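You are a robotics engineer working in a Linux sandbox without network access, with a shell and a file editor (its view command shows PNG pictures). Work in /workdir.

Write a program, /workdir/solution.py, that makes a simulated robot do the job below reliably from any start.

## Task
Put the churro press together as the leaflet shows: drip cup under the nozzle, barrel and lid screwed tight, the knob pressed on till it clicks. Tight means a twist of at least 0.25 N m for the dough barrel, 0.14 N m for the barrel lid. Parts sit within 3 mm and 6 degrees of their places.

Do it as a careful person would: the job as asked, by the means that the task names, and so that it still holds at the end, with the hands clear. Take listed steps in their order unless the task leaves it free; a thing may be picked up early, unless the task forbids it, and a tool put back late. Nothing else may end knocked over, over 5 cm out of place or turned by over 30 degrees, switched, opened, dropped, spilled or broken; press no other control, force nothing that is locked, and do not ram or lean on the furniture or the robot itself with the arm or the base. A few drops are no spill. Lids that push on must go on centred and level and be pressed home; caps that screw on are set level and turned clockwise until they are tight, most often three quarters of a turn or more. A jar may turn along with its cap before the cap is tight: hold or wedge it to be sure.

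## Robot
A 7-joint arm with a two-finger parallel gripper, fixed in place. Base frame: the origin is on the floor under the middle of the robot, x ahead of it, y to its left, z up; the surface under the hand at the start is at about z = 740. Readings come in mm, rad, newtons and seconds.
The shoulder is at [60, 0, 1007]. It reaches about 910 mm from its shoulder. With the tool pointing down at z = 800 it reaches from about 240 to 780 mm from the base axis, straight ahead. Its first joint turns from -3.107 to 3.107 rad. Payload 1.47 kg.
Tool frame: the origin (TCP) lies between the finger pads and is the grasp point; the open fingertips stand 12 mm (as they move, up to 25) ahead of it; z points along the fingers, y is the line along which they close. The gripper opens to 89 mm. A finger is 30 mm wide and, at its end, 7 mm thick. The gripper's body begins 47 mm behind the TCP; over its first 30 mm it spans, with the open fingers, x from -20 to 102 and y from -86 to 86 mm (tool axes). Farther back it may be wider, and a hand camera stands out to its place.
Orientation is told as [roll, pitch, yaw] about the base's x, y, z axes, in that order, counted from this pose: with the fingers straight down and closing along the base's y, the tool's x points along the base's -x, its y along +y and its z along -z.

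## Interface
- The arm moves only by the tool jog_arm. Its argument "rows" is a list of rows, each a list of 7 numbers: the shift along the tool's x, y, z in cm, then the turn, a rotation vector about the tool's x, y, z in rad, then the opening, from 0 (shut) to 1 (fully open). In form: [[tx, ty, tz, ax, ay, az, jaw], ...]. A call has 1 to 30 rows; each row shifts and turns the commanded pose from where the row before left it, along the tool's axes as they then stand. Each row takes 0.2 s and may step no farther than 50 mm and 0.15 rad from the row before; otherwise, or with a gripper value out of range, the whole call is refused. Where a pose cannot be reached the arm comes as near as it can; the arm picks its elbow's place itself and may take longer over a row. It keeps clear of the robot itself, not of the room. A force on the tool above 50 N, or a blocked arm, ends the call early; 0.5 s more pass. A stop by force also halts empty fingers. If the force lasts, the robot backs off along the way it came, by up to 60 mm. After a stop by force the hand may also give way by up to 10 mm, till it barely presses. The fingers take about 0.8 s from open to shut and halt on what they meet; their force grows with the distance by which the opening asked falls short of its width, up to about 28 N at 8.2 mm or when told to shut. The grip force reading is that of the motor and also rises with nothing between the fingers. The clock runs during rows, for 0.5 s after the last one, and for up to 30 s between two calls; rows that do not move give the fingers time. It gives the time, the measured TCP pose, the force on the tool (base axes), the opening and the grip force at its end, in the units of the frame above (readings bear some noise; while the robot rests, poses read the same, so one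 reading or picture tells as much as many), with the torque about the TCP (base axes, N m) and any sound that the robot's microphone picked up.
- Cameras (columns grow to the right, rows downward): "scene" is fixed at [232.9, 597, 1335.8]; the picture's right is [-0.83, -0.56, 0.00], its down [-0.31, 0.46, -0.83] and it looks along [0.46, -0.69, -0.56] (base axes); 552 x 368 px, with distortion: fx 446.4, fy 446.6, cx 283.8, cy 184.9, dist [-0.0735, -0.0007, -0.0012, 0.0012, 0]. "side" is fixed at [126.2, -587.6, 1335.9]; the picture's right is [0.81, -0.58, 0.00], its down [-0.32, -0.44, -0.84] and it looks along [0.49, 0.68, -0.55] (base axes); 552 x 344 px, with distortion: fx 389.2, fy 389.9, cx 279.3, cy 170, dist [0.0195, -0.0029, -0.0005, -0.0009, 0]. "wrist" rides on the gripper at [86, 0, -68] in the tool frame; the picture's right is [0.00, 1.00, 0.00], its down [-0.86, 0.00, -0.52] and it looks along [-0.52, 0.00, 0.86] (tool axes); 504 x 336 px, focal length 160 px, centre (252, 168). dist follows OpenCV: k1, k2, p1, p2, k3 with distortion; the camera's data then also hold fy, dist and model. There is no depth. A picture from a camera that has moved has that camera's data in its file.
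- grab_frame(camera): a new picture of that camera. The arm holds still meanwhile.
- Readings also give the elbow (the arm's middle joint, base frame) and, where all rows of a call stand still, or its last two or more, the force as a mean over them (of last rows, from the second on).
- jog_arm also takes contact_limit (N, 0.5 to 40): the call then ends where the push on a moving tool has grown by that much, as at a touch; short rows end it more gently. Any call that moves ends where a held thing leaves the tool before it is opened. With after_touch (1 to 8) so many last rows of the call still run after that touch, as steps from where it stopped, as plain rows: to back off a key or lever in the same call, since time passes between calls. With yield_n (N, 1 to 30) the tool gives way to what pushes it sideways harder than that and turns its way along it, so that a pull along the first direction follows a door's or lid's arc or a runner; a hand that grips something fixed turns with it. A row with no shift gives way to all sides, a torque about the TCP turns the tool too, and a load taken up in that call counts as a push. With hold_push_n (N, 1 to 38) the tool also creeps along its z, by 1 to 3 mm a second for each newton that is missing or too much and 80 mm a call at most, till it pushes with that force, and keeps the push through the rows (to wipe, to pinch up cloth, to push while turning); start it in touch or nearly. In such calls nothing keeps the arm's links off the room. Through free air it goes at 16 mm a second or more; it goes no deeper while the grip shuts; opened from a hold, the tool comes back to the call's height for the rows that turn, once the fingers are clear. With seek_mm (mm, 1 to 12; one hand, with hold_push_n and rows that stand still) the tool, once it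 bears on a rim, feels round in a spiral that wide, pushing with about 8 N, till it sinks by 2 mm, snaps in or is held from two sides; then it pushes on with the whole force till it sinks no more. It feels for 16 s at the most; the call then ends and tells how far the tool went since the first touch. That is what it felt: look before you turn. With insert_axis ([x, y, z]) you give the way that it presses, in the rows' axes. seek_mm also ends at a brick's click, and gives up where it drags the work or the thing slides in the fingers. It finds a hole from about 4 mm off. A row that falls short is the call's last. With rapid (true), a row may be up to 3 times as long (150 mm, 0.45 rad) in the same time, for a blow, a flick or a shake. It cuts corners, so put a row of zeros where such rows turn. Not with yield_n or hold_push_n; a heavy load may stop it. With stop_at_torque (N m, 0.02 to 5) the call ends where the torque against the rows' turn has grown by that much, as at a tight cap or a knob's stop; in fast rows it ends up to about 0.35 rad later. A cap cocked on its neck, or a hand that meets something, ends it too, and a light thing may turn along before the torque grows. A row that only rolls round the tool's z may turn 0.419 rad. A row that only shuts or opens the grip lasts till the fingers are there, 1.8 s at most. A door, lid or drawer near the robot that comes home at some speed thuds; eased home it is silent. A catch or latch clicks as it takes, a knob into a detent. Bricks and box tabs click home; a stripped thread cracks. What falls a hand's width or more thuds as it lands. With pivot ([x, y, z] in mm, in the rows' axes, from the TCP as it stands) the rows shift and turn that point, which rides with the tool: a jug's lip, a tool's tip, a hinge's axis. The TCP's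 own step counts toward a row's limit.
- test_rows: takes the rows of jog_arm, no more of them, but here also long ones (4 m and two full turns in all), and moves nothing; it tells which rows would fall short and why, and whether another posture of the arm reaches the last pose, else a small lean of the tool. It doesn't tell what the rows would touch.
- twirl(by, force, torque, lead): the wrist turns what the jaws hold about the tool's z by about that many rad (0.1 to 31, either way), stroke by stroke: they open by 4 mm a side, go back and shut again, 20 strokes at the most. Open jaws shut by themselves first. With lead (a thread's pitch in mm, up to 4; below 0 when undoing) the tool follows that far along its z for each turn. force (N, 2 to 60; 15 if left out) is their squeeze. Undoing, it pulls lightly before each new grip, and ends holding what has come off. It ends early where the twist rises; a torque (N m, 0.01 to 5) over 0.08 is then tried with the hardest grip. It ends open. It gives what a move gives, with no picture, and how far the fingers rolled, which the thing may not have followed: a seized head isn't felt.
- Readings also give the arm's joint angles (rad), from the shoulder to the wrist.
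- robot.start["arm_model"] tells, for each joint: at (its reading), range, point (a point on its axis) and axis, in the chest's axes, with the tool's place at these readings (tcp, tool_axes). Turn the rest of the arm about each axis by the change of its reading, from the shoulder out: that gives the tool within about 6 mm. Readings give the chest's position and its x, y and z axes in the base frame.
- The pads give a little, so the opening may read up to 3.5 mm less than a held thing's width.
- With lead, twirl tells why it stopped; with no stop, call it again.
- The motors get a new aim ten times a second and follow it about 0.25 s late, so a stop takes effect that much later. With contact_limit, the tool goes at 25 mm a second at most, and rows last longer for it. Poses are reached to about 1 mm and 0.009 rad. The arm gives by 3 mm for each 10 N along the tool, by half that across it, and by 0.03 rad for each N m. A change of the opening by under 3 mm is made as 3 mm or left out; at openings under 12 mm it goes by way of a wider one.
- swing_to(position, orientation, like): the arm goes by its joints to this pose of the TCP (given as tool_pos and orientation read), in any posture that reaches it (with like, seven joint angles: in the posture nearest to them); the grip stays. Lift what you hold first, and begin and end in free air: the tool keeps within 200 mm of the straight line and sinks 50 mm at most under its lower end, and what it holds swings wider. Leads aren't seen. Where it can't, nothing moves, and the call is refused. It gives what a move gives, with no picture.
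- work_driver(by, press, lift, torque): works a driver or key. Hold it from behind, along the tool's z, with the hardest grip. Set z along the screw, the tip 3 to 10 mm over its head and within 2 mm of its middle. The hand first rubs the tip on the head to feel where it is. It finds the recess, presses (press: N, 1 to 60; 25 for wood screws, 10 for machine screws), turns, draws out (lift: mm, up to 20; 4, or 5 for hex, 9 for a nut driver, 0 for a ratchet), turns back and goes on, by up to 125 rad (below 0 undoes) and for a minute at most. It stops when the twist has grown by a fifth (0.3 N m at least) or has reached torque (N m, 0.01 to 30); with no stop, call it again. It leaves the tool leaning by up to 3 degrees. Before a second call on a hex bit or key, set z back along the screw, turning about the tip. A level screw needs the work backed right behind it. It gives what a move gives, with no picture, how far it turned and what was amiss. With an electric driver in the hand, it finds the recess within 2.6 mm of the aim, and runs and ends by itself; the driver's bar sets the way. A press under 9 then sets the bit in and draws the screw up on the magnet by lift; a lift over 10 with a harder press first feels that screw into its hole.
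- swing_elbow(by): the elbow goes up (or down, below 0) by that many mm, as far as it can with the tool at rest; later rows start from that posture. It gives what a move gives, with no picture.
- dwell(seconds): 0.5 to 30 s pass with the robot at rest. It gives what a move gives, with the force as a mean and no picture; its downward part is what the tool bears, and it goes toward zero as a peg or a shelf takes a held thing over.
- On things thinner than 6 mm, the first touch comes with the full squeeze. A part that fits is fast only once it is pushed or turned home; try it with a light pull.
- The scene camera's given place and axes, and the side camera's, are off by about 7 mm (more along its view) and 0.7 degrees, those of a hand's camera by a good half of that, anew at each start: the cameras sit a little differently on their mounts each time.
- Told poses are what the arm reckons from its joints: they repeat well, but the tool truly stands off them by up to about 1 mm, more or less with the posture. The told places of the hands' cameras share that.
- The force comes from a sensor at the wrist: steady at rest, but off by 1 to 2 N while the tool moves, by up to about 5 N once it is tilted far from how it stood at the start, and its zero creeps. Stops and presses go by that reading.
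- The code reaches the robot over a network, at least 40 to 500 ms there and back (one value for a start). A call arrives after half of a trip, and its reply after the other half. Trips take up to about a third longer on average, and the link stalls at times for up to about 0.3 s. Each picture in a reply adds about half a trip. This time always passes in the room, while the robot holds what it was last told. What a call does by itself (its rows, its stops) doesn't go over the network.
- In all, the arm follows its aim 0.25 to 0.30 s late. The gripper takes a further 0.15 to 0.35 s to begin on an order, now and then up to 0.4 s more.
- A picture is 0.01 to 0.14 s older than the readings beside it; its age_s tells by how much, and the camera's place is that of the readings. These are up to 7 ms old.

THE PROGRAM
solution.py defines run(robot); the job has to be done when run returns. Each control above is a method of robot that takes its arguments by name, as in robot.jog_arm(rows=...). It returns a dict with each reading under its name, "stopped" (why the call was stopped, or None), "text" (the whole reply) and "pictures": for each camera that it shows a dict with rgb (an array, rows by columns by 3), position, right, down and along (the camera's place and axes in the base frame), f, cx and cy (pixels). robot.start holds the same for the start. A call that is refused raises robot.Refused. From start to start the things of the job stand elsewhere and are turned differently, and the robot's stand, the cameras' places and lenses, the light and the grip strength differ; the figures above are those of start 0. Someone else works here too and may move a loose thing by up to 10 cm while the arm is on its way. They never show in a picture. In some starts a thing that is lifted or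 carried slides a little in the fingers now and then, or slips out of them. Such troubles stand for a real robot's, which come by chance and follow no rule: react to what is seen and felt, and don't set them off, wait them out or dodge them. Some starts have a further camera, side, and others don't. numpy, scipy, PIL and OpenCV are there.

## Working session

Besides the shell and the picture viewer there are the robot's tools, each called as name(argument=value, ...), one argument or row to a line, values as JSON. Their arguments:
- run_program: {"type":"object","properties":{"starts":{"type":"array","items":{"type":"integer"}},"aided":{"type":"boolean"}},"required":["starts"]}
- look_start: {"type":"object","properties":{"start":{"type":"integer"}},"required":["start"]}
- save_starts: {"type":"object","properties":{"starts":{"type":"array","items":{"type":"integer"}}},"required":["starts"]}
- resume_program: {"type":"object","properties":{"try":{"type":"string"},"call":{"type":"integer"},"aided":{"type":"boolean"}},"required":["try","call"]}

Start 0 reads:
t: 0.0
tool_pos: [399.9, -100.7, 1044.9]
orientation: [0.0, 0.0, 0.0]
wrist_force: [0.0, 0.0, 0.0]
moment: [0.0, 0.0, 0.0]
opening: 88.7
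finger_force: 0.1
joint angles: [-1.613, -0.873, 0.895, 2.178, 0.642, 1.599, 2.225]
elbow: [109.1, 202.0, 1219.9]
chest position: [-0.0, -0.0, 1007.0]
chest axes: [[1.0, -0.0004, 0.0], [0.0004, 1.0, 0.0], [0.0, 0.0, 1.0]]
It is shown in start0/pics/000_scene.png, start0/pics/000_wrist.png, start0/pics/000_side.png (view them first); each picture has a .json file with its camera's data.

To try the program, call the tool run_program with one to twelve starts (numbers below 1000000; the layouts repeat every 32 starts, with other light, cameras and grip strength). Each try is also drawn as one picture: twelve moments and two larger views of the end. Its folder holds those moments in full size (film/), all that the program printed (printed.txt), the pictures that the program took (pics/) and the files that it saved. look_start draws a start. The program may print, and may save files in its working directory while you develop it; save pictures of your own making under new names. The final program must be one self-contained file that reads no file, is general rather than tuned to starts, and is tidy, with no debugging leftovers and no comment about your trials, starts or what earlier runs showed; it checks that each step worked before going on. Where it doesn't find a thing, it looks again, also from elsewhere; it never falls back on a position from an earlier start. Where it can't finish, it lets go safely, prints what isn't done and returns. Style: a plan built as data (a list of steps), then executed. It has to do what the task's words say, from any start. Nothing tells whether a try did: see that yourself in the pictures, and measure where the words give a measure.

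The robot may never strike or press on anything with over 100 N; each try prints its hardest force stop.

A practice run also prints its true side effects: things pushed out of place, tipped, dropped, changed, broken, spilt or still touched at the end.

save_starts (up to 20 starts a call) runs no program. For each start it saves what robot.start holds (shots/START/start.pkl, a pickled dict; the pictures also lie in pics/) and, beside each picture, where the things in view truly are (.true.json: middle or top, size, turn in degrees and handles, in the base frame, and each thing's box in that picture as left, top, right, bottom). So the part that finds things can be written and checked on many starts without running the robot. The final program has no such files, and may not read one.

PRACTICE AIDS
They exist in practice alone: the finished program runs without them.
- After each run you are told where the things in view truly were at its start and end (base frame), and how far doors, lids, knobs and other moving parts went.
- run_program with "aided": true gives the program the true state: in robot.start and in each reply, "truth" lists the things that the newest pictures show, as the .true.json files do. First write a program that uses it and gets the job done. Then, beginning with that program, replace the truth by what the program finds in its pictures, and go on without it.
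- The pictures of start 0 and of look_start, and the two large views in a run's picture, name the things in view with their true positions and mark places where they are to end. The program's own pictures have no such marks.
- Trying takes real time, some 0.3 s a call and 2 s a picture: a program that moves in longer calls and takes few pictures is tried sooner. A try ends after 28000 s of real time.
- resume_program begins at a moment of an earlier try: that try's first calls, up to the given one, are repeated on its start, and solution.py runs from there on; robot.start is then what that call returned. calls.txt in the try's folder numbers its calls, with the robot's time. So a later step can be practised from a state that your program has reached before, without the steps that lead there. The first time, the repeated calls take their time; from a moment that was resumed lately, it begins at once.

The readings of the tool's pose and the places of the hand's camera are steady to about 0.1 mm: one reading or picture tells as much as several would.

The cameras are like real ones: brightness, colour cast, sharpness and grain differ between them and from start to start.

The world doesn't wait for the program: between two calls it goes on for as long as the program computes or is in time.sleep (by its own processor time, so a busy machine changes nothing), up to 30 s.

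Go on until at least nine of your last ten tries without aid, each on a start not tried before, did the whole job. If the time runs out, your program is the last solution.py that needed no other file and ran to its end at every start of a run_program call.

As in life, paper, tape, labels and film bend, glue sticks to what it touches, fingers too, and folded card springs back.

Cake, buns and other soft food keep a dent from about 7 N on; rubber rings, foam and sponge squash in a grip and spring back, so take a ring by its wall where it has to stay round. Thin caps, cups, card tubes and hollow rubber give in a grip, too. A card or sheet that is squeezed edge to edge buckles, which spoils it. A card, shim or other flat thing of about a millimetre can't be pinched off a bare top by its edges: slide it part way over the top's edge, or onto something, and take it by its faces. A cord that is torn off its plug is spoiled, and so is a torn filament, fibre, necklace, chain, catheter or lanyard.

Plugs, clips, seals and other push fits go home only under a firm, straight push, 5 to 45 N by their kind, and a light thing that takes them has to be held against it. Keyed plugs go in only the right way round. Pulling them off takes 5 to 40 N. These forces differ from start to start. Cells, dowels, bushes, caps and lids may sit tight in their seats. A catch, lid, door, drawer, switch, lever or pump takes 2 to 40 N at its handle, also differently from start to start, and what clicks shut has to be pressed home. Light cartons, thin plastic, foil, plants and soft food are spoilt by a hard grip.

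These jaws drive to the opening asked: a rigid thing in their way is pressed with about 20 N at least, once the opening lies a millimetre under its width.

```bash
cd /workdir; ls -laR . | head -50; cat start0/pics/*.json; nproc; python3 -c "import cv2, scipy, numpy; print(cv2.__version__, scipy.__version__, numpy.__version__)"; python3 --version
```

```text
.:
total 16
drwxr-xr-x  4 agent agent 4096 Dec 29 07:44 .
drwxr-xr-x 22 root  root  4096 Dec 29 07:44 ..
drwxr-xr-x  2 agent agent 4096 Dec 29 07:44 pics
drwxr-xr-x  3 agent agent 4096 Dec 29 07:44 start0

./pics:
total 8
drwxr-xr-x 2 agent agent 4096 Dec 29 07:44 .
drwxr-xr-x 4 agent agent 4096 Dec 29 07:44 ..

./start0:
total 12
drwxr-xr-x 3 agent agent 4096 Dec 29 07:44 .
drwxr-xr-x 4 agent agent 4096 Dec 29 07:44 ..
drwxr-xr-x 2 agent agent 4096 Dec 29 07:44 pics

./start0/pics:
total 904
drwxr-xr-x 2 agent agent   4096 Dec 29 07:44 .
drwxr-xr-x 3 agent agent   4096 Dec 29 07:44 ..
-rw-r--r-- 1 agent agent    277 Jan  1  1970 000_scene.json
-rw-r--r-- 1 agent agent 346141 Jan  1  1970 000_scene.png
-rw-r--r-- 1 agent agent    275 Jan  1  1970 000_side.json
-rw-r--r-- 1 agent agent 299281 Jan  1  1970 000_side.png
-rw-r--r-- 1 agent agent    191 Jan  1  1970 000_wrist.json
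-rw-r--r-- 1 agent agent 253717 Jan  1  1970 000_wrist.png
{"position": [232.9, 597.0, 1335.8], "right": [-0.8303, -0.5573, 0.0], "down": [-0.3119, 0.4646, -0.8288], "along": [0.4619, -0.6881, -0.5596], "f": 446.4, "cx": 283.8, "cy": 184.9, "fy": 446.6, "dist": [-0.0735, -0.0007, -0.0012, 0.0012, 0], "model": "radial", "age_s": 0.062}{"position": [126.2, -587.6, 1335.9], "right": [0.811, -0.585, 0.0], "down": [-0.3202, -0.4439, -0.8369], "along": [0.4896, 0.6788, -0.5473], "f": 389.2, "cx": 279.3, "cy": 170.0, "fy": 389.9, "dist": [0.0195, -0.0029, -0.0005, -0.0009, 0], "model": "radial", "age_s": 0.072}{"position": [313.8, -100.7, 1112.7], "right": [0.0009, 1.0, 0.0017], "down": [0.856, -0.0017, 0.5169], "along": [0.5169, 0.001, -0.856], "f": 160.0, "cx": 252.0, "cy": 168.0, "age_s": 0.036}2
4.12.0 1.16.1 2.3.5
Python 3.13.15
```

View /workdir/start0/pics/000_scene.png

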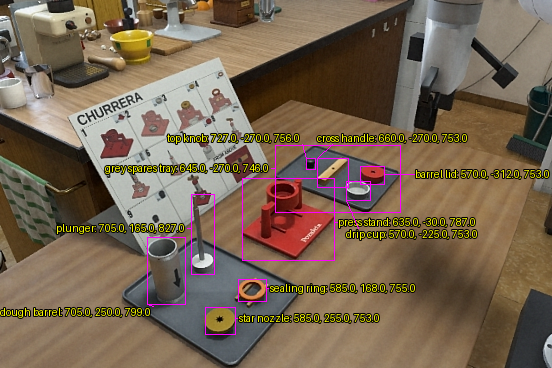

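View /workdir/start0/pics/000_wrist.png

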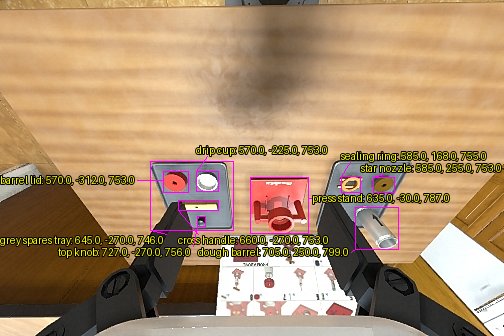

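View /workdir/start0/pics/000_side.png

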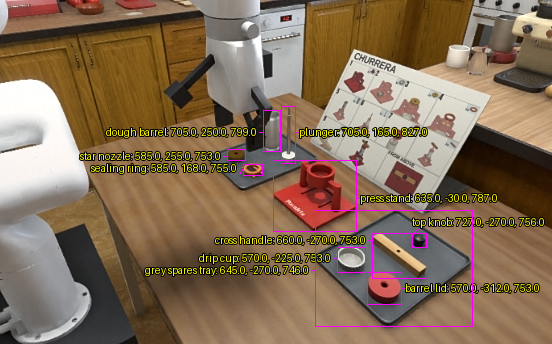

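save_starts(
  starts=[0,1,2,3,4,5,6,7,8,9,10,11,12,13,14,15,16,17,18,19],
)

```text
shots/0: start.pkl, pics/000_scene.true.json, pics/000_wrist.true.json, pics/000_side.true.json
shots/1: start.pkl, pics/000_scene.true.json, pics/000_wrist.true.json, pics/000_side.true.json
shots/2: start.pkl, pics/000_scene.true.json, pics/000_wrist.true.json, pics/000_side.true.json
shots/3: start.pkl, pics/000_scene.true.json, pics/000_wrist.true.json, pics/000_side.true.json
shots/4: start.pkl, pics/000_scene.true.json, pics/000_wrist.true.json, pics/000_side.true.json
shots/5: start.pkl, pics/000_scene.true.json, pics/000_wrist.true.json, pics/000_side.true.json
shots/6: start.pkl, pics/000_scene.true.json, pics/000_wrist.true.json, pics/000_side.true.json
shots/7: start.pkl, pics/000_scene.true.json, pics/000_wrist.true.json, pics/000_side.true.json
shots/8: start.pkl, pics/000_scene.true.json, pics/000_wrist.true.json, pics/000_side.true.json
shots/9: start.pkl, pics/000_scene.true.json, pics/000_wrist.true.json, pics/000_side.true.json
shots/10: start.pkl, pics/000_scene.true.json, pics/000_wrist.true.json, pics/000_side.true.json
shots/11: start.pkl, pics/000_scene.true.json, pics/000_wrist.true.json, pics/000_side.true.json
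shots/12: start.pkl, pics/000_scene.true.json, pics/000_wrist.true.json, pics/000_side.true.json
shots/13: start.pkl, pics/000_scene.true.json, pics/000_wrist.true.json, pics/000_side.true.json
shots/14: start.pkl, pics/000_scene.true.json, pics/000_wrist.true.json, pics/000_side.true.json
shots/15: start.pkl, pics/000_scene.true.json, pics/000_wrist.true.json, pics/000_side.true.json
shots/16: start.pkl, pics/000_scene.true.json, pics/000_wrist.true.json, pics/000_side.true.json
shots/17: start.pkl, pics/000_scene.true.json, pics/000_wrist.true.json, pics/000_side.true.json
shots/18: start.pkl, pics/000_scene.true.json, pics/000_wrist.true.json, pics/000_side.true.json
shots/19: start.pkl, pics/000_scene.true.json, pics/000_wrist.true.json, pics/000_side.true.json
```

```bash
cd /workdir; ls shots/0 shots/0/pics; for f in shots/0/pics/*.true.json; do echo $f; cat $f; echo; done; python3 -c "
import pickle
d=pickle.load(open('shots/0/start.pkl','rb'))
for k,v in d.items():
    if k=='pictures':
        for c,p in v.items(): print(c,{a:(b if a!='rgb' else b.shape) for a,b in p.items()})
    else: print(k,v)
"
```

```text
shots/0:
pics
start.pkl

shots/0/pics:
000_scene.json
000_scene.png
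000_scene.true.json
000_side.json
000_side.png
000_side.true.json
000_wrist.json
000_wrist.png
000_wrist.true.json
shots/0/pics/000_scene.true.json
{"time_s": 0.0, "things": [{"name": "press stand", "centre": [635.0, -30.0, 787.0], "size": [160.0, 135.0, 94.0], "yaw": -90.0, "tilt": 0, "foot_top_z": [740.0, 834.0], "box": [242, 178, 334, 260]}, {"name": "drip cup", "centre": [570.0, -225.0, 753.0], "size": [56.0, 56.0, 18.0], "yaw": -90.0, "tilt": 0, "foot_top_z": [744.0, 762.0], "box": [346, 181, 370, 200]}, {"name": "star nozzle", "centre": [585.0, 255.0, 753.0], "size": [49.0, 49.0, 18.0], "yaw": -90.0, "tilt": 0, "foot_top_z": [744.0, 762.0], "box": [205, 307, 235, 334]}, {"name": "sealing ring", "centre": [585.0, 168.0, 755.0], "size": [49.0, 49.0, 6.0], "yaw": -90.0, "tilt": 0, "foot_top_z": [752.0, 758.0], "box": [238, 279, 266, 301]}, {"name": "plunger", "centre": [705.0, 165.0, 827.0], "size": [41.0, 41.0, 166.0], "yaw": -90.0, "tilt": 0, "foot_top_z": [744.0, 910.0], "box": [191, 194, 214, 274]}, {"name": "cross handle", "centre": [660.0, -270.0, 753.0], "size": [120.0, 22.0, 18.0], "yaw": -90.0, "tilt": 0, "foot_top_z": [744.0, 762.0], "box": [317, 158, 348, 187]}, {"name": "dough barrel", "centre": [705.0, 250.0, 799.0], "size": [49.0, 49.0, 110.0], "yaw": -90.0, "tilt": 0, "foot_top_z": [744.0, 854.0], "box": [147, 237, 185, 304]}, {"name": "barrel lid", "centre": [570.0, -312.0, 753.0], "size": [58.0, 58.0, 19.0], "yaw": -90.0, "tilt": 0, "foot_top_z": [744.0, 763.0], "box": [360, 166, 384, 184]}, {"name": "top knob", "centre": [727.0, -270.0, 756.0], "size": [26.0, 26.0, 24.0], "yaw": -90.0, "tilt": 0, "foot_top_z": [744.0, 768.0], "box": [306, 158, 315, 169]}, {"name": "grey spares tray", "centre": [645.0, -270.0, 746.0], "size": [200.0, 260.0, 13.0], "yaw":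 -90.0, "tilt": 0, "foot_top_z": [740.0, 753.0], "box": [275, 145, 400, 212]}]}
shots/0/pics/000_side.true.json
{"time_s": 0.0, "things": [{"name": "press stand", "centre": [635.0, -30.0, 787.0], "size": [160.0, 135.0, 94.0], "yaw": -90.0, "tilt": 0, "foot_top_z": [740.0, 834.0], "box": [273, 160, 356, 231]}, {"name": "drip cup", "centre": [570.0, -225.0, 753.0], "size": [56.0, 56.0, 18.0], "yaw": -90.0, "tilt": 0, "foot_top_z": [744.0, 762.0], "box": [337, 247, 365, 272]}, {"name": "star nozzle", "centre": [585.0, 255.0, 753.0], "size": [49.0, 49.0, 18.0], "yaw": -90.0, "tilt": 0, "foot_top_z": [744.0, 762.0], "box": [227, 149, 245, 160]}, {"name": "sealing ring", "centre": [585.0, 168.0, 755.0], "size": [49.0, 49.0, 6.0], "yaw": -90.0, "tilt": 0, "foot_top_z": [752.0, 758.0], "box": [243, 164, 262, 175]}, {"name": "plunger", "centre": [705.0, 165.0, 827.0], "size": [41.0, 41.0, 166.0], "yaw": -90.0, "tilt": 0, "foot_top_z": [744.0, 910.0], "box": [281, 106, 295, 163]}, {"name": "cross handle", "centre": [660.0, -270.0, 753.0], "size": [120.0, 22.0, 18.0], "yaw": -90.0, "tilt": 0, "foot_top_z": [744.0, 762.0], "box": [372, 233, 427, 278]}, {"name": "dough barrel", "centre": [705.0, 250.0, 799.0], "size": [49.0, 49.0, 110.0], "yaw": -90.0, "tilt": 0, "foot_top_z": [744.0, 854.0], "box": [263, 110, 280, 151]}, {"name": "barrel lid", "centre": [570.0, -312.0, 753.0], "size": [58.0, 58.0, 19.0], "yaw": -90.0, "tilt": 0, "foot_top_z": [744.0, 763.0], "box": [367, 272, 401, 304]}, {"name": "top knob", "centre": [727.0, -270.0, 756.0], "size": [26.0, 26.0, 24.0], "yaw": -90.0, "tilt": 0, "foot_top_z": [744.0, 768.0], "box": [412, 233, 426, 247]}, {"name": "grey spares tray", "centre": [645.0, -270.0, 746.0], "size": [200.0, 260.0, 13.0], "yaw": -90.0, "tilt": 0, "foot_top_z":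 [740.0, 753.0], "box": [315, 210, 472, 326]}]}
shots/0/pics/000_wrist.true.json
{"time_s": 0.0, "things": [{"name": "press stand", "centre": [635.0, -30.0, 787.0], "size": [160.0, 135.0, 94.0], "yaw": -90.0, "tilt": 0, "foot_top_z": [740.0, 834.0], "box": [250, 177, 308, 233]}, {"name": "drip cup", "centre": [570.0, -225.0, 753.0], "size": [56.0, 56.0, 18.0], "yaw": -90.0, "tilt": 0, "foot_top_z": [744.0, 762.0], "box": [196, 171, 218, 191]}, {"name": "star nozzle", "centre": [585.0, 255.0, 753.0], "size": [49.0, 49.0, 18.0], "yaw": -90.0, "tilt": 0, "foot_top_z": [744.0, 762.0], "box": [373, 177, 394, 192]}, {"name": "sealing ring", "centre": [585.0, 168.0, 755.0], "size": [49.0, 49.0, 6.0], "yaw": -90.0, "tilt": 0, "foot_top_z": [752.0, 758.0], "box": [341, 176, 360, 192]}, {"name": "plunger", "centre": [705.0, 165.0, 827.0], "size": [41.0, 41.0, 166.0], "yaw": -90.0, "tilt": 0, "foot_top_z": [744.0, 910.0]}, {"name": "cross handle", "centre": [660.0, -270.0, 753.0], "size": [120.0, 22.0, 18.0], "yaw": -90.0, "tilt": 0, "foot_top_z": [744.0, 762.0], "box": [178, 200, 218, 210]}, {"name": "dough barrel", "centre": [705.0, 250.0, 799.0], "size": [49.0, 49.0, 110.0], "yaw": -90.0, "tilt": 0, "foot_top_z": [744.0, 854.0], "box": [355, 207, 398, 249]}, {"name": "barrel lid", "centre": [570.0, -312.0, 753.0], "size": [58.0, 58.0, 19.0], "yaw": -90.0, "tilt": 0, "foot_top_z": [744.0, 763.0], "box": [163, 171, 188, 192]}, {"name": "top knob", "centre": [727.0, -270.0, 756.0], "size": [26.0, 26.0, 24.0], "yaw": -90.0, "tilt": 0, "foot_top_z": [744.0, 768.0], "box": [197, 216, 205, 226]}, {"name": "grey spares tray", "centre": [645.0, -270.0, 746.0], "size": [200.0, 260.0, 13.0], "yaw": -90.0, "tilt": 0, "foot_top_z": [740.0, 753.0], "box": [150, 161, 233, 230]}]}
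stopped None
text t: 0.0
tool_pos: [399.9, -100.7, 1044.9]
orientation: [0.0, 0.0, 0.0]
wrist_force: [0.0, 0.0, 0.0]
moment: [0.0, 0.0, 0.0]
opening: 88.7
finger_force: 0.1
joint angles: [-1.613, -0.873, 0.895, 2.178, 0.642, 1.599, 2.225]
elbow: [109.1, 202.0, 1219.9]
chest position: [-0.0, -0.0, 1007.0]
chest axes: [[1.0, -0.0004, 0.0], [0.0004, 1.0, 0.0], [0.0, 0.0, 1.0]]
t 0.0
tool_pos [399.9, -100.7, 1044.9]
orientation [0.0, 0.0, 0.0]
wrist_force [0.0, 0.0, 0.0]
moment [0.0, 0.0, 0.0]
opening 88.7
finger_force 0.1
joint angles [-1.613, -0.873, 0.895, 2.178, 0.642, 1.599, 2.225]
elbow [109.1, 202.0, 1219.9]
chest position [-0.0, -0.0, 1007.0]
chest axes [[1.0, -0.0004, 0.0], [0.0004, 1.0, 0.0], [0.0, 0.0, 1.0]]
scene {'position': array([ 232.9,  597. , 1335.8]), 'right': array([-0.8303, -0.5573,  0.    ]), 'down': array([-0.3119,  0.4646, -0.8288]), 'along': array([ 0.4619, -0.6881, -0.5596]), 'f': 446.4, 'cx': 283.8, 'cy': 184.9, 'fy': 446.6, 'dist': array([-0.0735, -0.0007, -0.0012,  0.0012,  0.    ]), 'model': 'radial', 'age_s': 0.062, 'rgb': (368, 552, 3)}
wrist {'position': array([ 313.8, -100.7, 1112.7]), 'right': array([9.0e-04, 1.0e+00, 1.7e-03]), 'down': array([ 0.856 , -0.0017,  0.5169]), 'along': array([ 0.5169,  0.001 , -0.856 ]), 'f': 160.0, 'cx': 252.0, 'cy': 168.0, 'age_s': 0.036, 'rgb': (336, 504, 3)}
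side {'position': array([ 126.2, -587.6, 1335.9]), 'right': array([ 0.811, -0.585,  0.   ]), 'down': array([-0.3202, -0.4439, -0.8369]), 'along': array([ 0.4896,  0.6788, -0.5473]), 'f': 389.2, 'cx': 279.3, 'cy': 170.0, 'fy': 389.9, 'dist': array([ 0.0195, -0.0029, -0.0005, -0.0009,  0.    ]), 'model': 'radial', 'age_s': 0.072, 'rgb': (344, 552, 3)}
arm_model {'at': [-1.61234, -0.87301, 0.8957, 2.17765, 0.64211, 1.59837, 2.22582], 'range': [[-3.05433, 3.05433], [-2.02458, 2.05949], [-3.05433, 3.05433], [-0.05236, 3.15905], [-3.05433, 3.05433], [-1.65806, 3.10669], [-3.05433, 3.05433]], 'point': [[60.0, 0.0, 0.0], [60.0, 0.0, 0.0], [69.3, 224.3, 188.2], [109.4, 201.6, 213.4], [353.7, -40.4, 284.7], [353.7, -40.4, 284.7], [400.0, -100.6, 187.7]], 'axis': [[0.0, 0.0, 1.0], [0.9991, -0.0415, 0.0], [0.0318, 0.7657, 0.6425], [0.6453, 0.4751, -0.5982], [0.6088, -0.7929, 0.027], [0.7931, 0.609, 0.0005], [0.0, 0.0008, -1.0]], 'slides': [False, False, False, False, False, False, False], 'tcp': [400.0, -100.5, 37.9], 'tool_axes': [[-1.0, 0.0001, 0.0], [0.0001, 1.0, 0.0008], [0.0, 0.0008, -1.0]]}
```

save_starts(
  starts=[20,21,22,23,24,25,26,27,28,29,30,31,32,33,34,35,36,37,38,39],
)

```text
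shots/20: start.pkl, pics/000_scene.true.json, pics/000_wrist.true.json, pics/000_side.true.json
shots/21: start.pkl, pics/000_scene.true.json, pics/000_wrist.true.json, pics/000_side.true.json
shots/22: start.pkl, pics/000_scene.true.json, pics/000_wrist.true.json, pics/000_side.true.json
shots/23: start.pkl, pics/000_scene.true.json, pics/000_wrist.true.json, pics/000_side.true.json
shots/24: start.pkl, pics/000_scene.true.json, pics/000_wrist.true.json, pics/000_side.true.json
shots/25: start.pkl, pics/000_scene.true.json, pics/000_wrist.true.json, pics/000_side.true.json
shots/26: start.pkl, pics/000_scene.true.json, pics/000_wrist.true.json, pics/000_side.true.json
shots/27: start.pkl, pics/000_scene.true.json, pics/000_wrist.true.json, pics/000_side.true.json
shots/28: start.pkl, pics/000_scene.true.json, pics/000_wrist.true.json, pics/000_side.true.json
shots/29: start.pkl, pics/000_scene.true.json, pics/000_wrist.true.json, pics/000_side.true.json
shots/30: start.pkl, pics/000_scene.true.json, pics/000_wrist.true.json, pics/000_side.true.json
shots/31: start.pkl, pics/000_scene.true.json, pics/000_wrist.true.json, pics/000_side.true.json
shots/32: start.pkl, pics/000_scene.true.json, pics/000_wrist.true.json, pics/000_side.true.json
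shots/33: start.pkl, pics/000_scene.true.json, pics/000_wrist.true.json, pics/000_side.true.json
shots/34: start.pkl, pics/000_scene.true.json, pics/000_wrist.true.json, pics/000_side.true.json
shots/35: start.pkl, pics/000_scene.true.json, pics/000_wrist.true.json, pics/000_side.true.json
shots/36: start.pkl, pics/000_scene.true.json, pics/000_wrist.true.json, pics/000_side.true.json
shots/37: start.pkl, pics/000_scene.true.json, pics/000_wrist.true.json, pics/000_side.true.json
shots/38: start.pkl, pics/000_scene.true.json, pics/000_wrist.true.json, pics/000_side.true.json
shots/39: start.pkl, pics/000_scene.true.json, pics/000_wrist.true.json, pics/000_side.true.json
```

```bash
cd /workdir; mkdir -p dev; cat > dev/lay.py <<'E'
import json,pickle,glob
for s in range(40):
    d=pickle.load(open(f'shots/{s}/start.pkl','rb'))
    T={}
    for f in glob.glob(f'shots/{s}/pics/*.true.json'):
        for t in json.load(open(f))['things']: T[t['name']]=t
    print(s,list(d['pictures']),d['tool_pos'],d['orientation'],d['chest position'])
    print('    '+'; '.join(f"{n}:{[round(x) for x in t['centre']]} {round(t['yaw'])}" for n,t in sorted(T.items())))
    if s<6: print('      ',{n:t['size'] for n,t in sorted(T.items())})
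E
python3 dev/lay.py
python3 -c "
import cv2,numpy as np
for c in ['scene','side','wrist']:
  ims=[cv2.resize(cv2.imread(f'shots/{s}/pics/000_{c}.png'),(552,368)) for s in range(12)]
  cv2.imwrite(f'dev/m_{c}.png',np.vstack([np.hstack(ims[i*3:i*3+3]) for i in range(4)]))
"
```

```text
0 ['scene', 'wrist', 'side'] [399.9, -100.7, 1044.9] [0.0, 0.0, 0.0] [-0.0, -0.0, 1007.0]
    barrel lid:[570, -312, 753] -90; cross handle:[660, -270, 753] -90; dough barrel:[705, 250, 799] -90; drip cup:[570, -225, 753] -90; grey spares tray:[645, -270, 746] -90; plunger:[705, 165, 827] -90; press stand:[635, -30, 787] -90; sealing ring:[585, 168, 755] -90; star nozzle:[585, 255, 753] -90; top knob:[727, -270, 756] -90
       {'barrel lid': [58.0, 58.0, 19.0], 'cross handle': [120.0, 22.0, 18.0], 'dough barrel': [49.0, 49.0, 110.0], 'drip cup': [56.0, 56.0, 18.0], 'grey spares tray': [200.0, 260.0, 13.0], 'plunger': [41.0, 41.0, 166.0], 'press stand': [160.0, 135.0, 94.0], 'sealing ring': [49.0, 49.0, 6.0], 'star nozzle': [49.0, 49.0, 18.0], 'top knob': [26.0, 26.0, 24.0]}
1 ['scene', 'wrist', 'side'] [439.2, -127.8, 1018.5] [0.0, 0.0, 0.0] [0.0, -0.1, 1007.0]
    barrel lid:[570, -312, 753] -90; cross handle:[660, -270, 753] -90; dough barrel:[705, 250, 799] -90; drip cup:[570, -225, 753] -90; grey spares tray:[645, -270, 746] -90; plunger:[705, 165, 827] -90; press stand:[635, -30, 787] -90; sealing ring:[585, 168, 755] -90; star nozzle:[585, 255, 753] -90; top knob:[727, -270, 756] -90
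       {'barrel lid': [58.0, 58.0, 19.0], 'cross handle': [120.0, 22.0, 18.0], 'dough barrel': [49.0, 49.0, 110.0], 'drip cup': [56.0, 56.0, 18.0], 'grey spares tray': [200.0, 260.0, 13.0], 'plunger': [41.0, 41.0, 166.0], 'press stand': [160.0, 135.0, 94.0], 'sealing ring': [49.0, 49.0, 6.0], 'star nozzle': [49.0, 49.0, 18.0], 'top knob': [26.0, 26.0, 24.0]}
2 ['scene', 'wrist', 'side'] [411.1, -212.6, 1055.3] [0.0, 0.0, 0.002] [-0.0, 0.1, 1007.1]
    barrel lid:[571, -368, 753] -91; cross handle:[662, -328, 753] -91; dough barrel:[705, 200, 799] -90; drip cup:[572, -281, 753] -91; grey spares tray:[647, -327, 746] -91; plunger:[705, 115, 827] -90; press stand:[679, -74, 787] -95; sealing ring:[585, 118, 755] -90; star nozzle:[585, 205, 753] -90; top knob:[729, -329, 756] -91
       {'barrel lid': [58.0, 58.0, 19.0], 'cross handle': [120.0, 22.0, 18.0], 'dough barrel': [49.0, 49.0, 110.0], 'drip cup': [56.0, 56.0, 18.0], 'grey spares tray': [200.0, 260.0, 13.0], 'plunger': [41.0, 41.0, 166.0], 'press stand': [160.0, 135.0, 94.0], 'sealing ring': [49.0, 49.0, 6.0], 'star nozzle': [49.0, 49.0, 18.0], 'top knob': [26.0, 26.0, 24.0]}
3 ['scene', 'wrist', 'side'] [407.0, 85.2, 1049.5] [0.002, 0.0, -0.002] [-0.1, -0.1, 1007.0]
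    barrel lid:[570, -412, 753] -90; cross handle:[660, -370, 753] -90; dough barrel:[704, 155, 799] -87; drip cup:[570, -325, 753] -90; grey parts tray:[646, 112, 746] -87; plunger:[709, 70, 827] -87; press stand:[668, -113, 787] -1; sealing ring:[589, 66, 755] -87; star nozzle:[584, 153, 753] -87; top knob:[727, -370, 756] -90
       {'barrel lid': [58.0, 58.0, 19.0], 'cross handle': [120.0, 22.0, 18.0], 'dough barrel': [49.0, 49.0, 110.0], 'drip cup': [56.0, 56.0, 18.0], 'grey parts tray': [200.0, 260.0, 13.0], 'plunger': [41.0, 41.0, 166.0], 'press stand': [160.0, 135.0, 94.0], 'sealing ring': [49.0, 49.0, 6.0], 'star nozzle': [49.0, 49.0, 18.0], 'top knob': [26.0, 26.0, 24.0]}
4 ['scene', 'wrist', 'side'] [427.4, -133.7, 1024.7] [0.0, 0.0, 0.0] [0.0, 0.1, 1006.8]
    barrel lid:[566, -314, 753] -89; cross handle:[655, -270, 753] -89; dough barrel:[693, 249, 799] -87; drip cup:[564, -227, 753] -89; grey spares tray:[640, -271, 746] -89; plunger:[698, 164, 827] -87; press stand:[638, -31, 787] -90; sealing ring:[578, 160, 755] -87; star nozzle:[572, 247, 753] -87; top knob:[722, -269, 756] -89
       {'barrel lid': [58.0, 58.0, 19.0], 'cross handle': [120.0, 22.0, 18.0], 'dough barrel': [49.0, 49.0, 110.0], 'drip cup': [56.0, 56.0, 18.0], 'grey spares tray': [200.0, 260.0, 13.0], 'plunger': [41.0, 41.0, 166.0], 'press stand': [160.0, 135.0, 94.0], 'sealing ring': [49.0, 49.0, 6.0], 'star nozzle': [49.0, 49.0, 18.0], 'top knob': [26.0, 26.0, 24.0]}
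5 ['scene', 'wrist', 'side'] [419.4, 330.4, 1046.8] [0.0, 0.0, 0.0] [-0.1, -0.3, 1007.1]
    barrel lid:[570, -212, 753] -90; cross handle:[660, -170, 753] -90; dough barrel:[685, 356, 799] -84; drip cup:[570, -125, 753] -90; grey parts tray:[629, 310, 746] -84; plunger:[694, 272, 827] -84; press stand:[636, 70, 787] -90; sealing ring:[574, 262, 755] -84; star nozzle:[565, 349, 753] -84; top knob:[727, -170, 756] -90
       {'barrel lid': [58.0, 58.0, 19.0], 'cross handle': [120.0, 22.0, 18.0], 'dough barrel': [49.0, 49.0, 110.0], 'drip cup': [56.0, 56.0, 18.0], 'grey parts tray': [200.0, 260.0, 13.0], 'plunger': [41.0, 41.0, 166.0], 'press stand': [160.0, 135.0, 94.0], 'sealing ring': [49.0, 49.0, 6.0], 'star nozzle': [49.0, 49.0, 18.0], 'top knob': [26.0, 26.0, 24.0]}
6 ['scene', 'wrist', 'side'] [427.2, 287.7, 1034.3] [0.0, 0.0, -0.002] [-0.1, 0.0, 1006.9]
    barrel lid:[571, -308, 753] -91; cross handle:[661, -267, 753] -91; dough barrel:[708, 248, 799] -91; drip cup:[572, -221, 753] -91; grey parts tray:[648, 209, 746] -91; plunger:[707, 163, 827] -91; press stand:[678, -54, 787] 14; sealing ring:[587, 168, 755] -91; star nozzle:[588, 255, 753] -91; top knob:[728, -268, 756] -91
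7 ['scene', 'wrist', 'side'] [468.6, -185.4, 1015.6] [0.0, 0.0, 0.0] [0.1, 0.1, 1007.0]
    barrel lid:[570, -212, 753] -90; cross handle:[660, -170, 753] -90; dough barrel:[698, 353, 799] -89; drip cup:[570, -125, 753] -90; grey spares tray:[645, -170, 746] -90; plunger:[699, 268, 827] -89; press stand:[695, 84, 787] -162; sealing ring:[579, 270, 755] -89; star nozzle:[578, 357, 753] -89; top knob:[727, -170, 756] -90
8 ['scene', 'wrist', 'side'] [426.1, -181.0, 1051.8] [0.0, 0.0, 0.0] [0.1, -0.1, 1007.0]
    barrel lid:[570, -362, 753] -90; cross handle:[660, -320, 753] -90; dough barrel:[705, 200, 799] -90; drip cup:[570, -275, 753] -90; grey spares tray:[645, -320, 746] -90; plunger:[705, 115, 827] -90; press stand:[636, -80, 787] -90; sealing ring:[585, 118, 755] -90; star nozzle:[585, 205, 753] -90; top knob:[727, -320, 756] -90
9 ['scene', 'wrist', 'side'] [380.4, -204.4, 1104.6] [0.0, 0.0, 0.0] [0.0, -0.1, 1007.2]
    barrel lid:[570, -412, 753] -90; cross handle:[660, -370, 753] -90; dough barrel:[690, 153, 799] -87; drip cup:[570, -325, 753] -90; plunger:[695, 68, 827] -87; press stand:[711, -114, 787] 102; sealing ring:[575, 64, 755] -87; star nozzle:[569, 151, 753] -87; top knob:[727, -370, 756] -90
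10 ['scene', 'wrist', 'side'] [411.1, -212.6, 1023.6] [0.0, 0.0, 0.0] [-0.0, -0.0, 1007.1]
    barrel lid:[570, -312, 753] -90; cross handle:[660, -270, 753] -90; dough barrel:[698, 256, 799] -84; drip cup:[570, -225, 753] -90; grey spares tray:[645, -270, 746] -90; plunger:[707, 171, 827] -84; press stand:[636, -30, 787] -90; sealing ring:[587, 162, 755] -84; star nozzle:[578, 249, 753] -84; top knob:[727, -270, 756] -90
11 ['scene', 'wrist', 'side'] [435.5, -309.3, 1014.9] [0.0, 0.0, 0.0] [-0.0, -0.1, 1006.9]
    barrel lid:[570, -312, 753] -90; cross handle:[660, -270, 753] -90; dough barrel:[705, 250, 799] -90; drip cup:[570, -225, 753] -90; grey spares tray:[645, -270, 746] -90; plunger:[705, 165, 827] -90; press stand:[684, -47, 787] -123; sealing ring:[585, 168, 755] -90; star nozzle:[585, 255, 753] -90; top knob:[727, -270, 756] -90
12 ['scene', 'wrist', 'side'] [431.1, -223.3, 1096.4] [0.0, 0.0, -0.002] [-0.2, 0.0, 1007.1]
    barrel lid:[570, -312, 753] -90; cross handle:[660, -270, 753] -90; dough barrel:[709, 246, 799] -92; drip cup:[570, -225, 753] -90; grey spares tray:[645, -270, 746] -90; plunger:[706, 161, 827] -92; press stand:[635, -30, 787] -90; sealing ring:[586, 169, 755] -92; star nozzle:[590, 256, 753] -92; top knob:[727, -270, 756] -90
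13 ['scene', 'wrist', 'side'] [410.4, -209.6, 1035.3] [0.0, 0.0, 0.0] [-0.1, -0.0, 1006.9]
    barrel lid:[570, -312, 753] -90; cross handle:[660, -270, 753] -90; dough barrel:[705, 250, 799] -90; drip cup:[570, -225, 753] -90; grey spares tray:[645, -270, 746] -90; plunger:[705, 165, 827] -90; press stand:[675, -12, 787] -87; sealing ring:[585, 168, 755] -90; star nozzle:[585, 255, 753] -90; top knob:[727, -270, 756] -90
14 ['scene', 'wrist', 'side'] [388.3, 47.4, 1101.4] [0.0, 0.0, 0.0] [-0.0, 0.2, 1006.9]
    barrel lid:[569, -318, 753] -92; cross handle:[661, -279, 753] -92; dough barrel:[709, 246, 799] -90; drip cup:[572, -231, 753] -92; plunger:[709, 161, 827] -90; press stand:[685, -71, 787] 169; sealing ring:[589, 164, 755] -90; star nozzle:[589, 251, 753] -90; top knob:[728, -281, 756] -92
15 ['scene', 'wrist', 'side'] [379.0, 98.8, 1097.2] [0.0, 0.0, -0.002] [-0.0, 0.0, 1007.0]
    barrel lid:[566, -317, 753] -89; cross handle:[656, -273, 753] -89; dough barrel:[705, 250, 799] -90; drip cup:[565, -230, 753] -89; plunger:[705, 165, 827] -90; press stand:[635, -30, 787] -90; sealing ring:[585, 168, 755] -90; star nozzle:[585, 255, 753] -90; top knob:[723, -272, 756] -89
16 ['scene', 'wrist', 'side'] [486.9, -193.3, 1023.0] [0.0, 0.0, -0.002] [0.0, 0.1, 1007.2]
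    barrel lid:[570, -312, 753] -90; cross handle:[660, -270, 753] -90; dough barrel:[701, 252, 799] -88; drip cup:[570, -225, 753] -90; grey spares tray:[645, -270, 746] -90; plunger:[704, 167, 827] -88; press stand:[635, -30, 787] -90; sealing ring:[584, 166, 755] -88; star nozzle:[581, 253, 753] -88; top knob:[727, -270, 756] -90
17 ['scene', 'wrist', 'side'] [442.6, -73.2, 1104.5] [0.0, 0.0, 0.0] [-0.0, 0.0, 1007.0]
    barrel lid:[570, -262, 753] -90; cross handle:[660, -220, 753] -90; dough barrel:[705, 300, 799] -90; drip cup:[570, -175, 753] -90; grey spares tray:[645, -220, 746] -90; plunger:[705, 215, 827] -90; press stand:[675, 16, 787] -19; sealing ring:[585, 218, 755] -90; star nozzle:[585, 305, 753] -90; top knob:[727, -220, 756] -90
18 ['scene', 'wrist', 'side'] [435.5, -155.6, 1070.7] [0.0, 0.0, 0.0] [-0.0, 0.1, 1006.9]
    barrel lid:[570, -212, 753] -90; cross handle:[660, -170, 753] -90; dough barrel:[694, 352, 799] -89; drip cup:[570, -125, 753] -90; grey spares tray:[645, -170, 746] -90; plunger:[695, 267, 827] -89; press stand:[680, 80, 787] 66; sealing ring:[575, 268, 755] -89; star nozzle:[574, 355, 753] -89; top knob:[727, -170, 756] -90
19 ['scene', 'wrist', 'side'] [345.4, 120.4, 1103.8] [0.0, 0.0, 0.0] [-0.1, 0.1, 1006.9]
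    barrel lid:[570, -312, 753] -90; cross handle:[660, -270, 753] -90; dough barrel:[710, 245, 799] -89; drip cup:[570, -225, 753] -90; plunger:[711, 160, 827] -89; press stand:[640, -56, 787] -88; sealing ring:[591, 161, 755] -89; star nozzle:[590, 248, 753] -89; top knob:[727, -270, 756] -90
20 ['scene', 'wrist', 'side'] [418.2, 332.3, 1051.9] [0.0, 0.0, 0.002] [0.1, 0.1, 1006.9]
    barrel lid:[572, -220, 753] -91; cross handle:[662, -179, 753] -91; dough barrel:[705, 346, 799] -89; drip cup:[573, -133, 753] -91; grey parts tray:[646, 305, 746] -89; plunger:[707, 261, 827] -89; press stand:[683, 75, 787] -72; sealing ring:[587, 261, 755] -89; star nozzle:[585, 348, 753] -89; top knob:[729, -180, 756] -91
21 ['scene', 'wrist', 'side'] [335.9, 380.0, 1037.3] [0.0, 0.0, 0.0] [0.1, -0.1, 1006.9]
    barrel lid:[570, -212, 753] -90; cross handle:[660, -170, 753] -90; dough barrel:[703, 355, 799] -90; drip cup:[570, -125, 753] -90; grey parts tray:[643, 315, 746] -90; plunger:[703, 270, 827] -90; press stand:[715, 61, 787] 96; sealing ring:[583, 273, 755] -90; star nozzle:[583, 360, 753] -90; top knob:[727, -170, 756] -90
22 ['scene', 'wrist', 'side'] [444.4, -128.6, 1055.0] [0.0, -0.002, -0.002] [0.1, -0.1, 1007.0]
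    barrel lid:[574, -315, 753] -90; cross handle:[664, -274, 753] -90; dough barrel:[705, 250, 799] -90; drip cup:[574, -228, 753] -90; grey spares tray:[649, -274, 746] -90; plunger:[705, 165, 827] -90; press stand:[687, -45, 787] -138; sealing ring:[585, 168, 755] -90; star nozzle:[585, 255, 753] -90; top knob:[731, -274, 756] -90
23 ['scene', 'wrist', 'side'] [454.4, -131.1, 1018.2] [0.002, 0.0, 0.0] [0.1, -0.1, 1006.9]
    barrel lid:[570, -262, 753] -90; cross handle:[660, -220, 753] -90; dough barrel:[705, 300, 799] -90; drip cup:[570, -175, 753] -90; grey spares tray:[645, -220, 746] -90; plunger:[705, 215, 827] -90; press stand:[712, 10, 787] 98; sealing ring:[585, 218, 755] -90; star nozzle:[585, 305, 753] -90; top knob:[727, -220, 756] -90
24 ['scene', 'wrist', 'side'] [430.4, 316.2, 1040.8] [0.0, 0.0, 0.0] [-0.0, -0.0, 1007.0]
    barrel lid:[570, -312, 753] -90; cross handle:[660, -270, 753] -90; dough barrel:[708, 253, 799] -91; drip cup:[570, -225, 753] -90; grey parts tray:[647, 214, 746] -91; plunger:[706, 168, 827] -91; press stand:[638, -53, 787] -91; sealing ring:[586, 174, 755] -91; star nozzle:[588, 261, 753] -91; top knob:[727, -270, 756] -90
25 ['scene', 'wrist', 'side'] [419.4, 330.3, 1073.9] [0.0, 0.0, 0.0] [-0.2, -0.0, 1007.0]
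    barrel lid:[570, -312, 753] -90; cross handle:[660, -270, 753] -90; dough barrel:[705, 250, 799] -90; drip cup:[570, -225, 753] -90; grey parts tray:[645, 210, 746] -90; plunger:[705, 165, 827] -90; press stand:[679, -13, 787] 22; sealing ring:[585, 168, 755] -90; star nozzle:[585, 255, 753] -90; top knob:[727, -270, 756] -90
26 ['scene', 'wrist', 'side'] [377.2, 7.1, 1067.3] [-0.001, 0.002, -0.003] [0.0, -0.1, 1006.9]
    barrel lid:[570, -212, 753] -90; cross handle:[660, -170, 753] -90; dough barrel:[692, 351, 799] -88; drip cup:[570, -125, 753] -90; plunger:[695, 266, 827] -88; press stand:[675, 102, 787] 17; sealing ring:[575, 265, 755] -88; star nozzle:[572, 352, 753] -88; top knob:[727, -170, 756] -90
27 ['scene', 'wrist', 'side'] [451.9, -19.4, 1030.5] [0.0, -0.004, 0.0] [0.1, 0.0, 1006.9]
    barrel lid:[570, -312, 753] -90; cross handle:[660, -270, 753] -90; dough barrel:[705, 250, 799] -90; drip cup:[570, -225, 753] -90; grey parts tray:[645, 210, 746] -90; grey spares tray:[645, -270, 746] -90; plunger:[705, 165, 827] -90; press stand:[665, -35, 787] -95; sealing ring:[585, 168, 755] -90; star nozzle:[585, 255, 753] -90; top knob:[727, -270, 756] -90
28 ['scene', 'wrist', 'side'] [267.7, 333.5, 1012.1] [-0.002, 0.002, -0.002] [0.0, 0.0, 1006.9]
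    barrel lid:[569, -218, 753] -91; cross handle:[660, -178, 753] -91; dough barrel:[713, 347, 799] -93; drip cup:[571, -131, 753] -91; plunger:[708, 262, 827] -93; press stand:[636, 70, 787] -90; sealing ring:[589, 273, 755] -93; star nozzle:[594, 359, 753] -93; top knob:[727, -179, 756] -91
29 ['scene', 'wrist', 'side'] [532.2, -43.2, 1031.0] [0.0, -0.002, -0.003] [-0.0, 0.0, 1007.1]
    barrel lid:[570, -362, 753] -90; churro press leaflet:[905, -149, 873] -90; cross handle:[660, -320, 753] -90; dough barrel:[702, 205, 799] -87; drip cup:[570, -275, 753] -90; grey parts tray:[644, 162, 746] -87; grey spares tray:[645, -320, 746] -90; plunger:[706, 120, 827] -87; press stand:[700, -103, 787] -74; sealing ring:[586, 117, 755] -87; star nozzle:[582, 204, 753] -87; top knob:[727, -320, 756] -90
30 ['scene', 'wrist', 'side'] [402.5, 271.1, 1064.8] [0.0, -0.002, -0.001] [0.1, 0.1, 1006.9]
    barrel lid:[570, -312, 753] -90; cross handle:[660, -270, 753] -90; dough barrel:[692, 256, 799] -90; drip cup:[570, -225, 753] -90; grey parts tray:[632, 216, 746] -90; plunger:[692, 171, 827] -90; press stand:[635, -30, 787] -90; sealing ring:[572, 174, 755] -90; star nozzle:[572, 261, 753] -90; top knob:[727, -270, 756] -90
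31 ['scene', 'wrist', 'side'] [451.6, 97.1, 1061.7] [0.0, 0.0, 0.0] [-0.1, 0.1, 1007.1]
    barrel lid:[570, -362, 753] -90; cross handle:[660, -320, 753] -90; dough barrel:[703, 198, 799] -89; drip cup:[570, -275, 753] -90; grey parts tray:[644, 158, 746] -89; plunger:[704, 113, 827] -89; press stand:[689, -97, 787] -111; sealing ring:[584, 115, 755] -89; star nozzle:[583, 202, 753] -89; top knob:[727, -320, 756] -90
32 ['scene', 'wrist', 'side'] [451.9, -98.6, 1050.9] [0.0, 0.0, -0.001] [-0.0, -0.0, 1007.2]
    barrel lid:[570, -312, 753] -90; cross handle:[660, -270, 753] -90; dough barrel:[705, 250, 799] -90; drip cup:[570, -225, 753] -90; grey spares tray:[645, -270, 746] -90; plunger:[705, 165, 827] -90; press stand:[635, -30, 787] -90; sealing ring:[585, 168, 755] -90; star nozzle:[585, 255, 753] -90; top knob:[727, -270, 756] -90
33 ['scene', 'wrist', 'side'] [515.3, -39.8, 1025.5] [-0.002, 0.0, -0.002] [-0.1, -0.1, 1006.9]
    barrel lid:[570, -312, 753] -90; churro press leaflet:[905, 43, 873] -91; cross handle:[660, -270, 753] -90; dough barrel:[705, 250, 799] -90; drip cup:[570, -225, 753] -90; grey parts tray:[645, 210, 746] -90; grey spares tray:[645, -270, 746] -90; plunger:[705, 165, 827] -90; press stand:[635, -30, 787] -90; sealing ring:[585, 168, 755] -90; star nozzle:[585, 255, 753] -90; top knob:[727, -270, 756] -90
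34 ['scene', 'wrist', 'side'] [438.0, 239.3, 1057.5] [0.0, -0.002, 0.0] [-0.0, -0.1, 1006.8]
    barrel lid:[571, -368, 753] -91; cross handle:[662, -328, 753] -91; dough barrel:[705, 200, 799] -90; drip cup:[572, -281, 753] -91; grey parts tray:[645, 160, 746] -90; plunger:[705, 115, 827] -90; press stand:[679, -74, 787] -95; sealing ring:[585, 118, 755] -90; star nozzle:[585, 205, 753] -90; top knob:[729, -329, 756] -91
35 ['scene', 'wrist', 'side'] [468.8, -58.1, 1073.3] [-0.002, -0.002, -0.002] [0.1, 0.0, 1007.0]
    barrel lid:[570, -412, 753] -90; cross handle:[660, -370, 753] -90; dough barrel:[704, 155, 799] -87; drip cup:[570, -325, 753] -90; grey parts tray:[646, 112, 746] -87; plunger:[709, 70, 827] -87; press stand:[668, -113, 787] -1; sealing ring:[589, 66, 755] -87; star nozzle:[584, 153, 753] -87; top knob:[727, -370, 756] -90
36 ['scene', 'wrist', 'side'] [372.0, 122.9, 1046.0] [0.0, -0.002, 0.0] [0.1, -0.2, 1007.0]
    barrel lid:[566, -314, 753] -89; cross handle:[655, -270, 753] -89; dough barrel:[693, 249, 799] -87; drip cup:[564, -227, 753] -89; grey parts tray:[635, 206, 746] -87; plunger:[698, 164, 827] -87; press stand:[638, -31, 787] -90; sealing ring:[578, 160, 755] -87; star nozzle:[572, 247, 753] -87; top knob:[722, -269, 756] -89
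37 ['scene', 'wrist', 'side'] [273.0, 283.6, 1066.4] [-0.004, 0.0, 0.0] [0.0, -0.3, 1006.9]
    barrel lid:[570, -212, 753] -90; cross handle:[660, -170, 753] -90; dough barrel:[685, 356, 799] -84; drip cup:[570, -125, 753] -90; plunger:[694, 271, 827] -84; press stand:[636, 70, 787] -90; sealing ring:[574, 262, 755] -84; star nozzle:[565, 348, 753] -84; top knob:[727, -170, 756] -90
38 ['scene', 'wrist', 'side'] [402.4, 214.4, 1080.2] [-0.003, 0.0, 0.0] [-0.1, 0.0, 1007.1]
    barrel lid:[571, -308, 753] -91; cross handle:[661, -267, 753] -91; dough barrel:[708, 248, 799] -91; drip cup:[572, -221, 753] -91; grey parts tray:[648, 209, 746] -91; plunger:[707, 163, 827] -91; press stand:[678, -54, 787] 14; sealing ring:[587, 168, 755] -91; star nozzle:[588, 255, 753] -91; top knob:[728, -268, 756] -91
39 ['scene', 'wrist', 'side'] [533.5, -26.8, 1027.0] [0.0, 0.0, 0.0] [-0.0, 0.0, 1007.1]
    barrel lid:[570, -212, 753] -90; churro press leaflet:[914, 38, 873] -87; cross handle:[660, -170, 753] -90; dough barrel:[698, 353, 799] -89; drip cup:[570, -125, 753] -90; grey spares tray:[645, -170, 746] -90; plunger:[699, 268, 827] -89; press stand:[695, 84, 787] -162; sealing ring:[579, 270, 755] -89; star nozzle:[578, 357, 753] -89; top knob:[727, -170, 756] -90
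```

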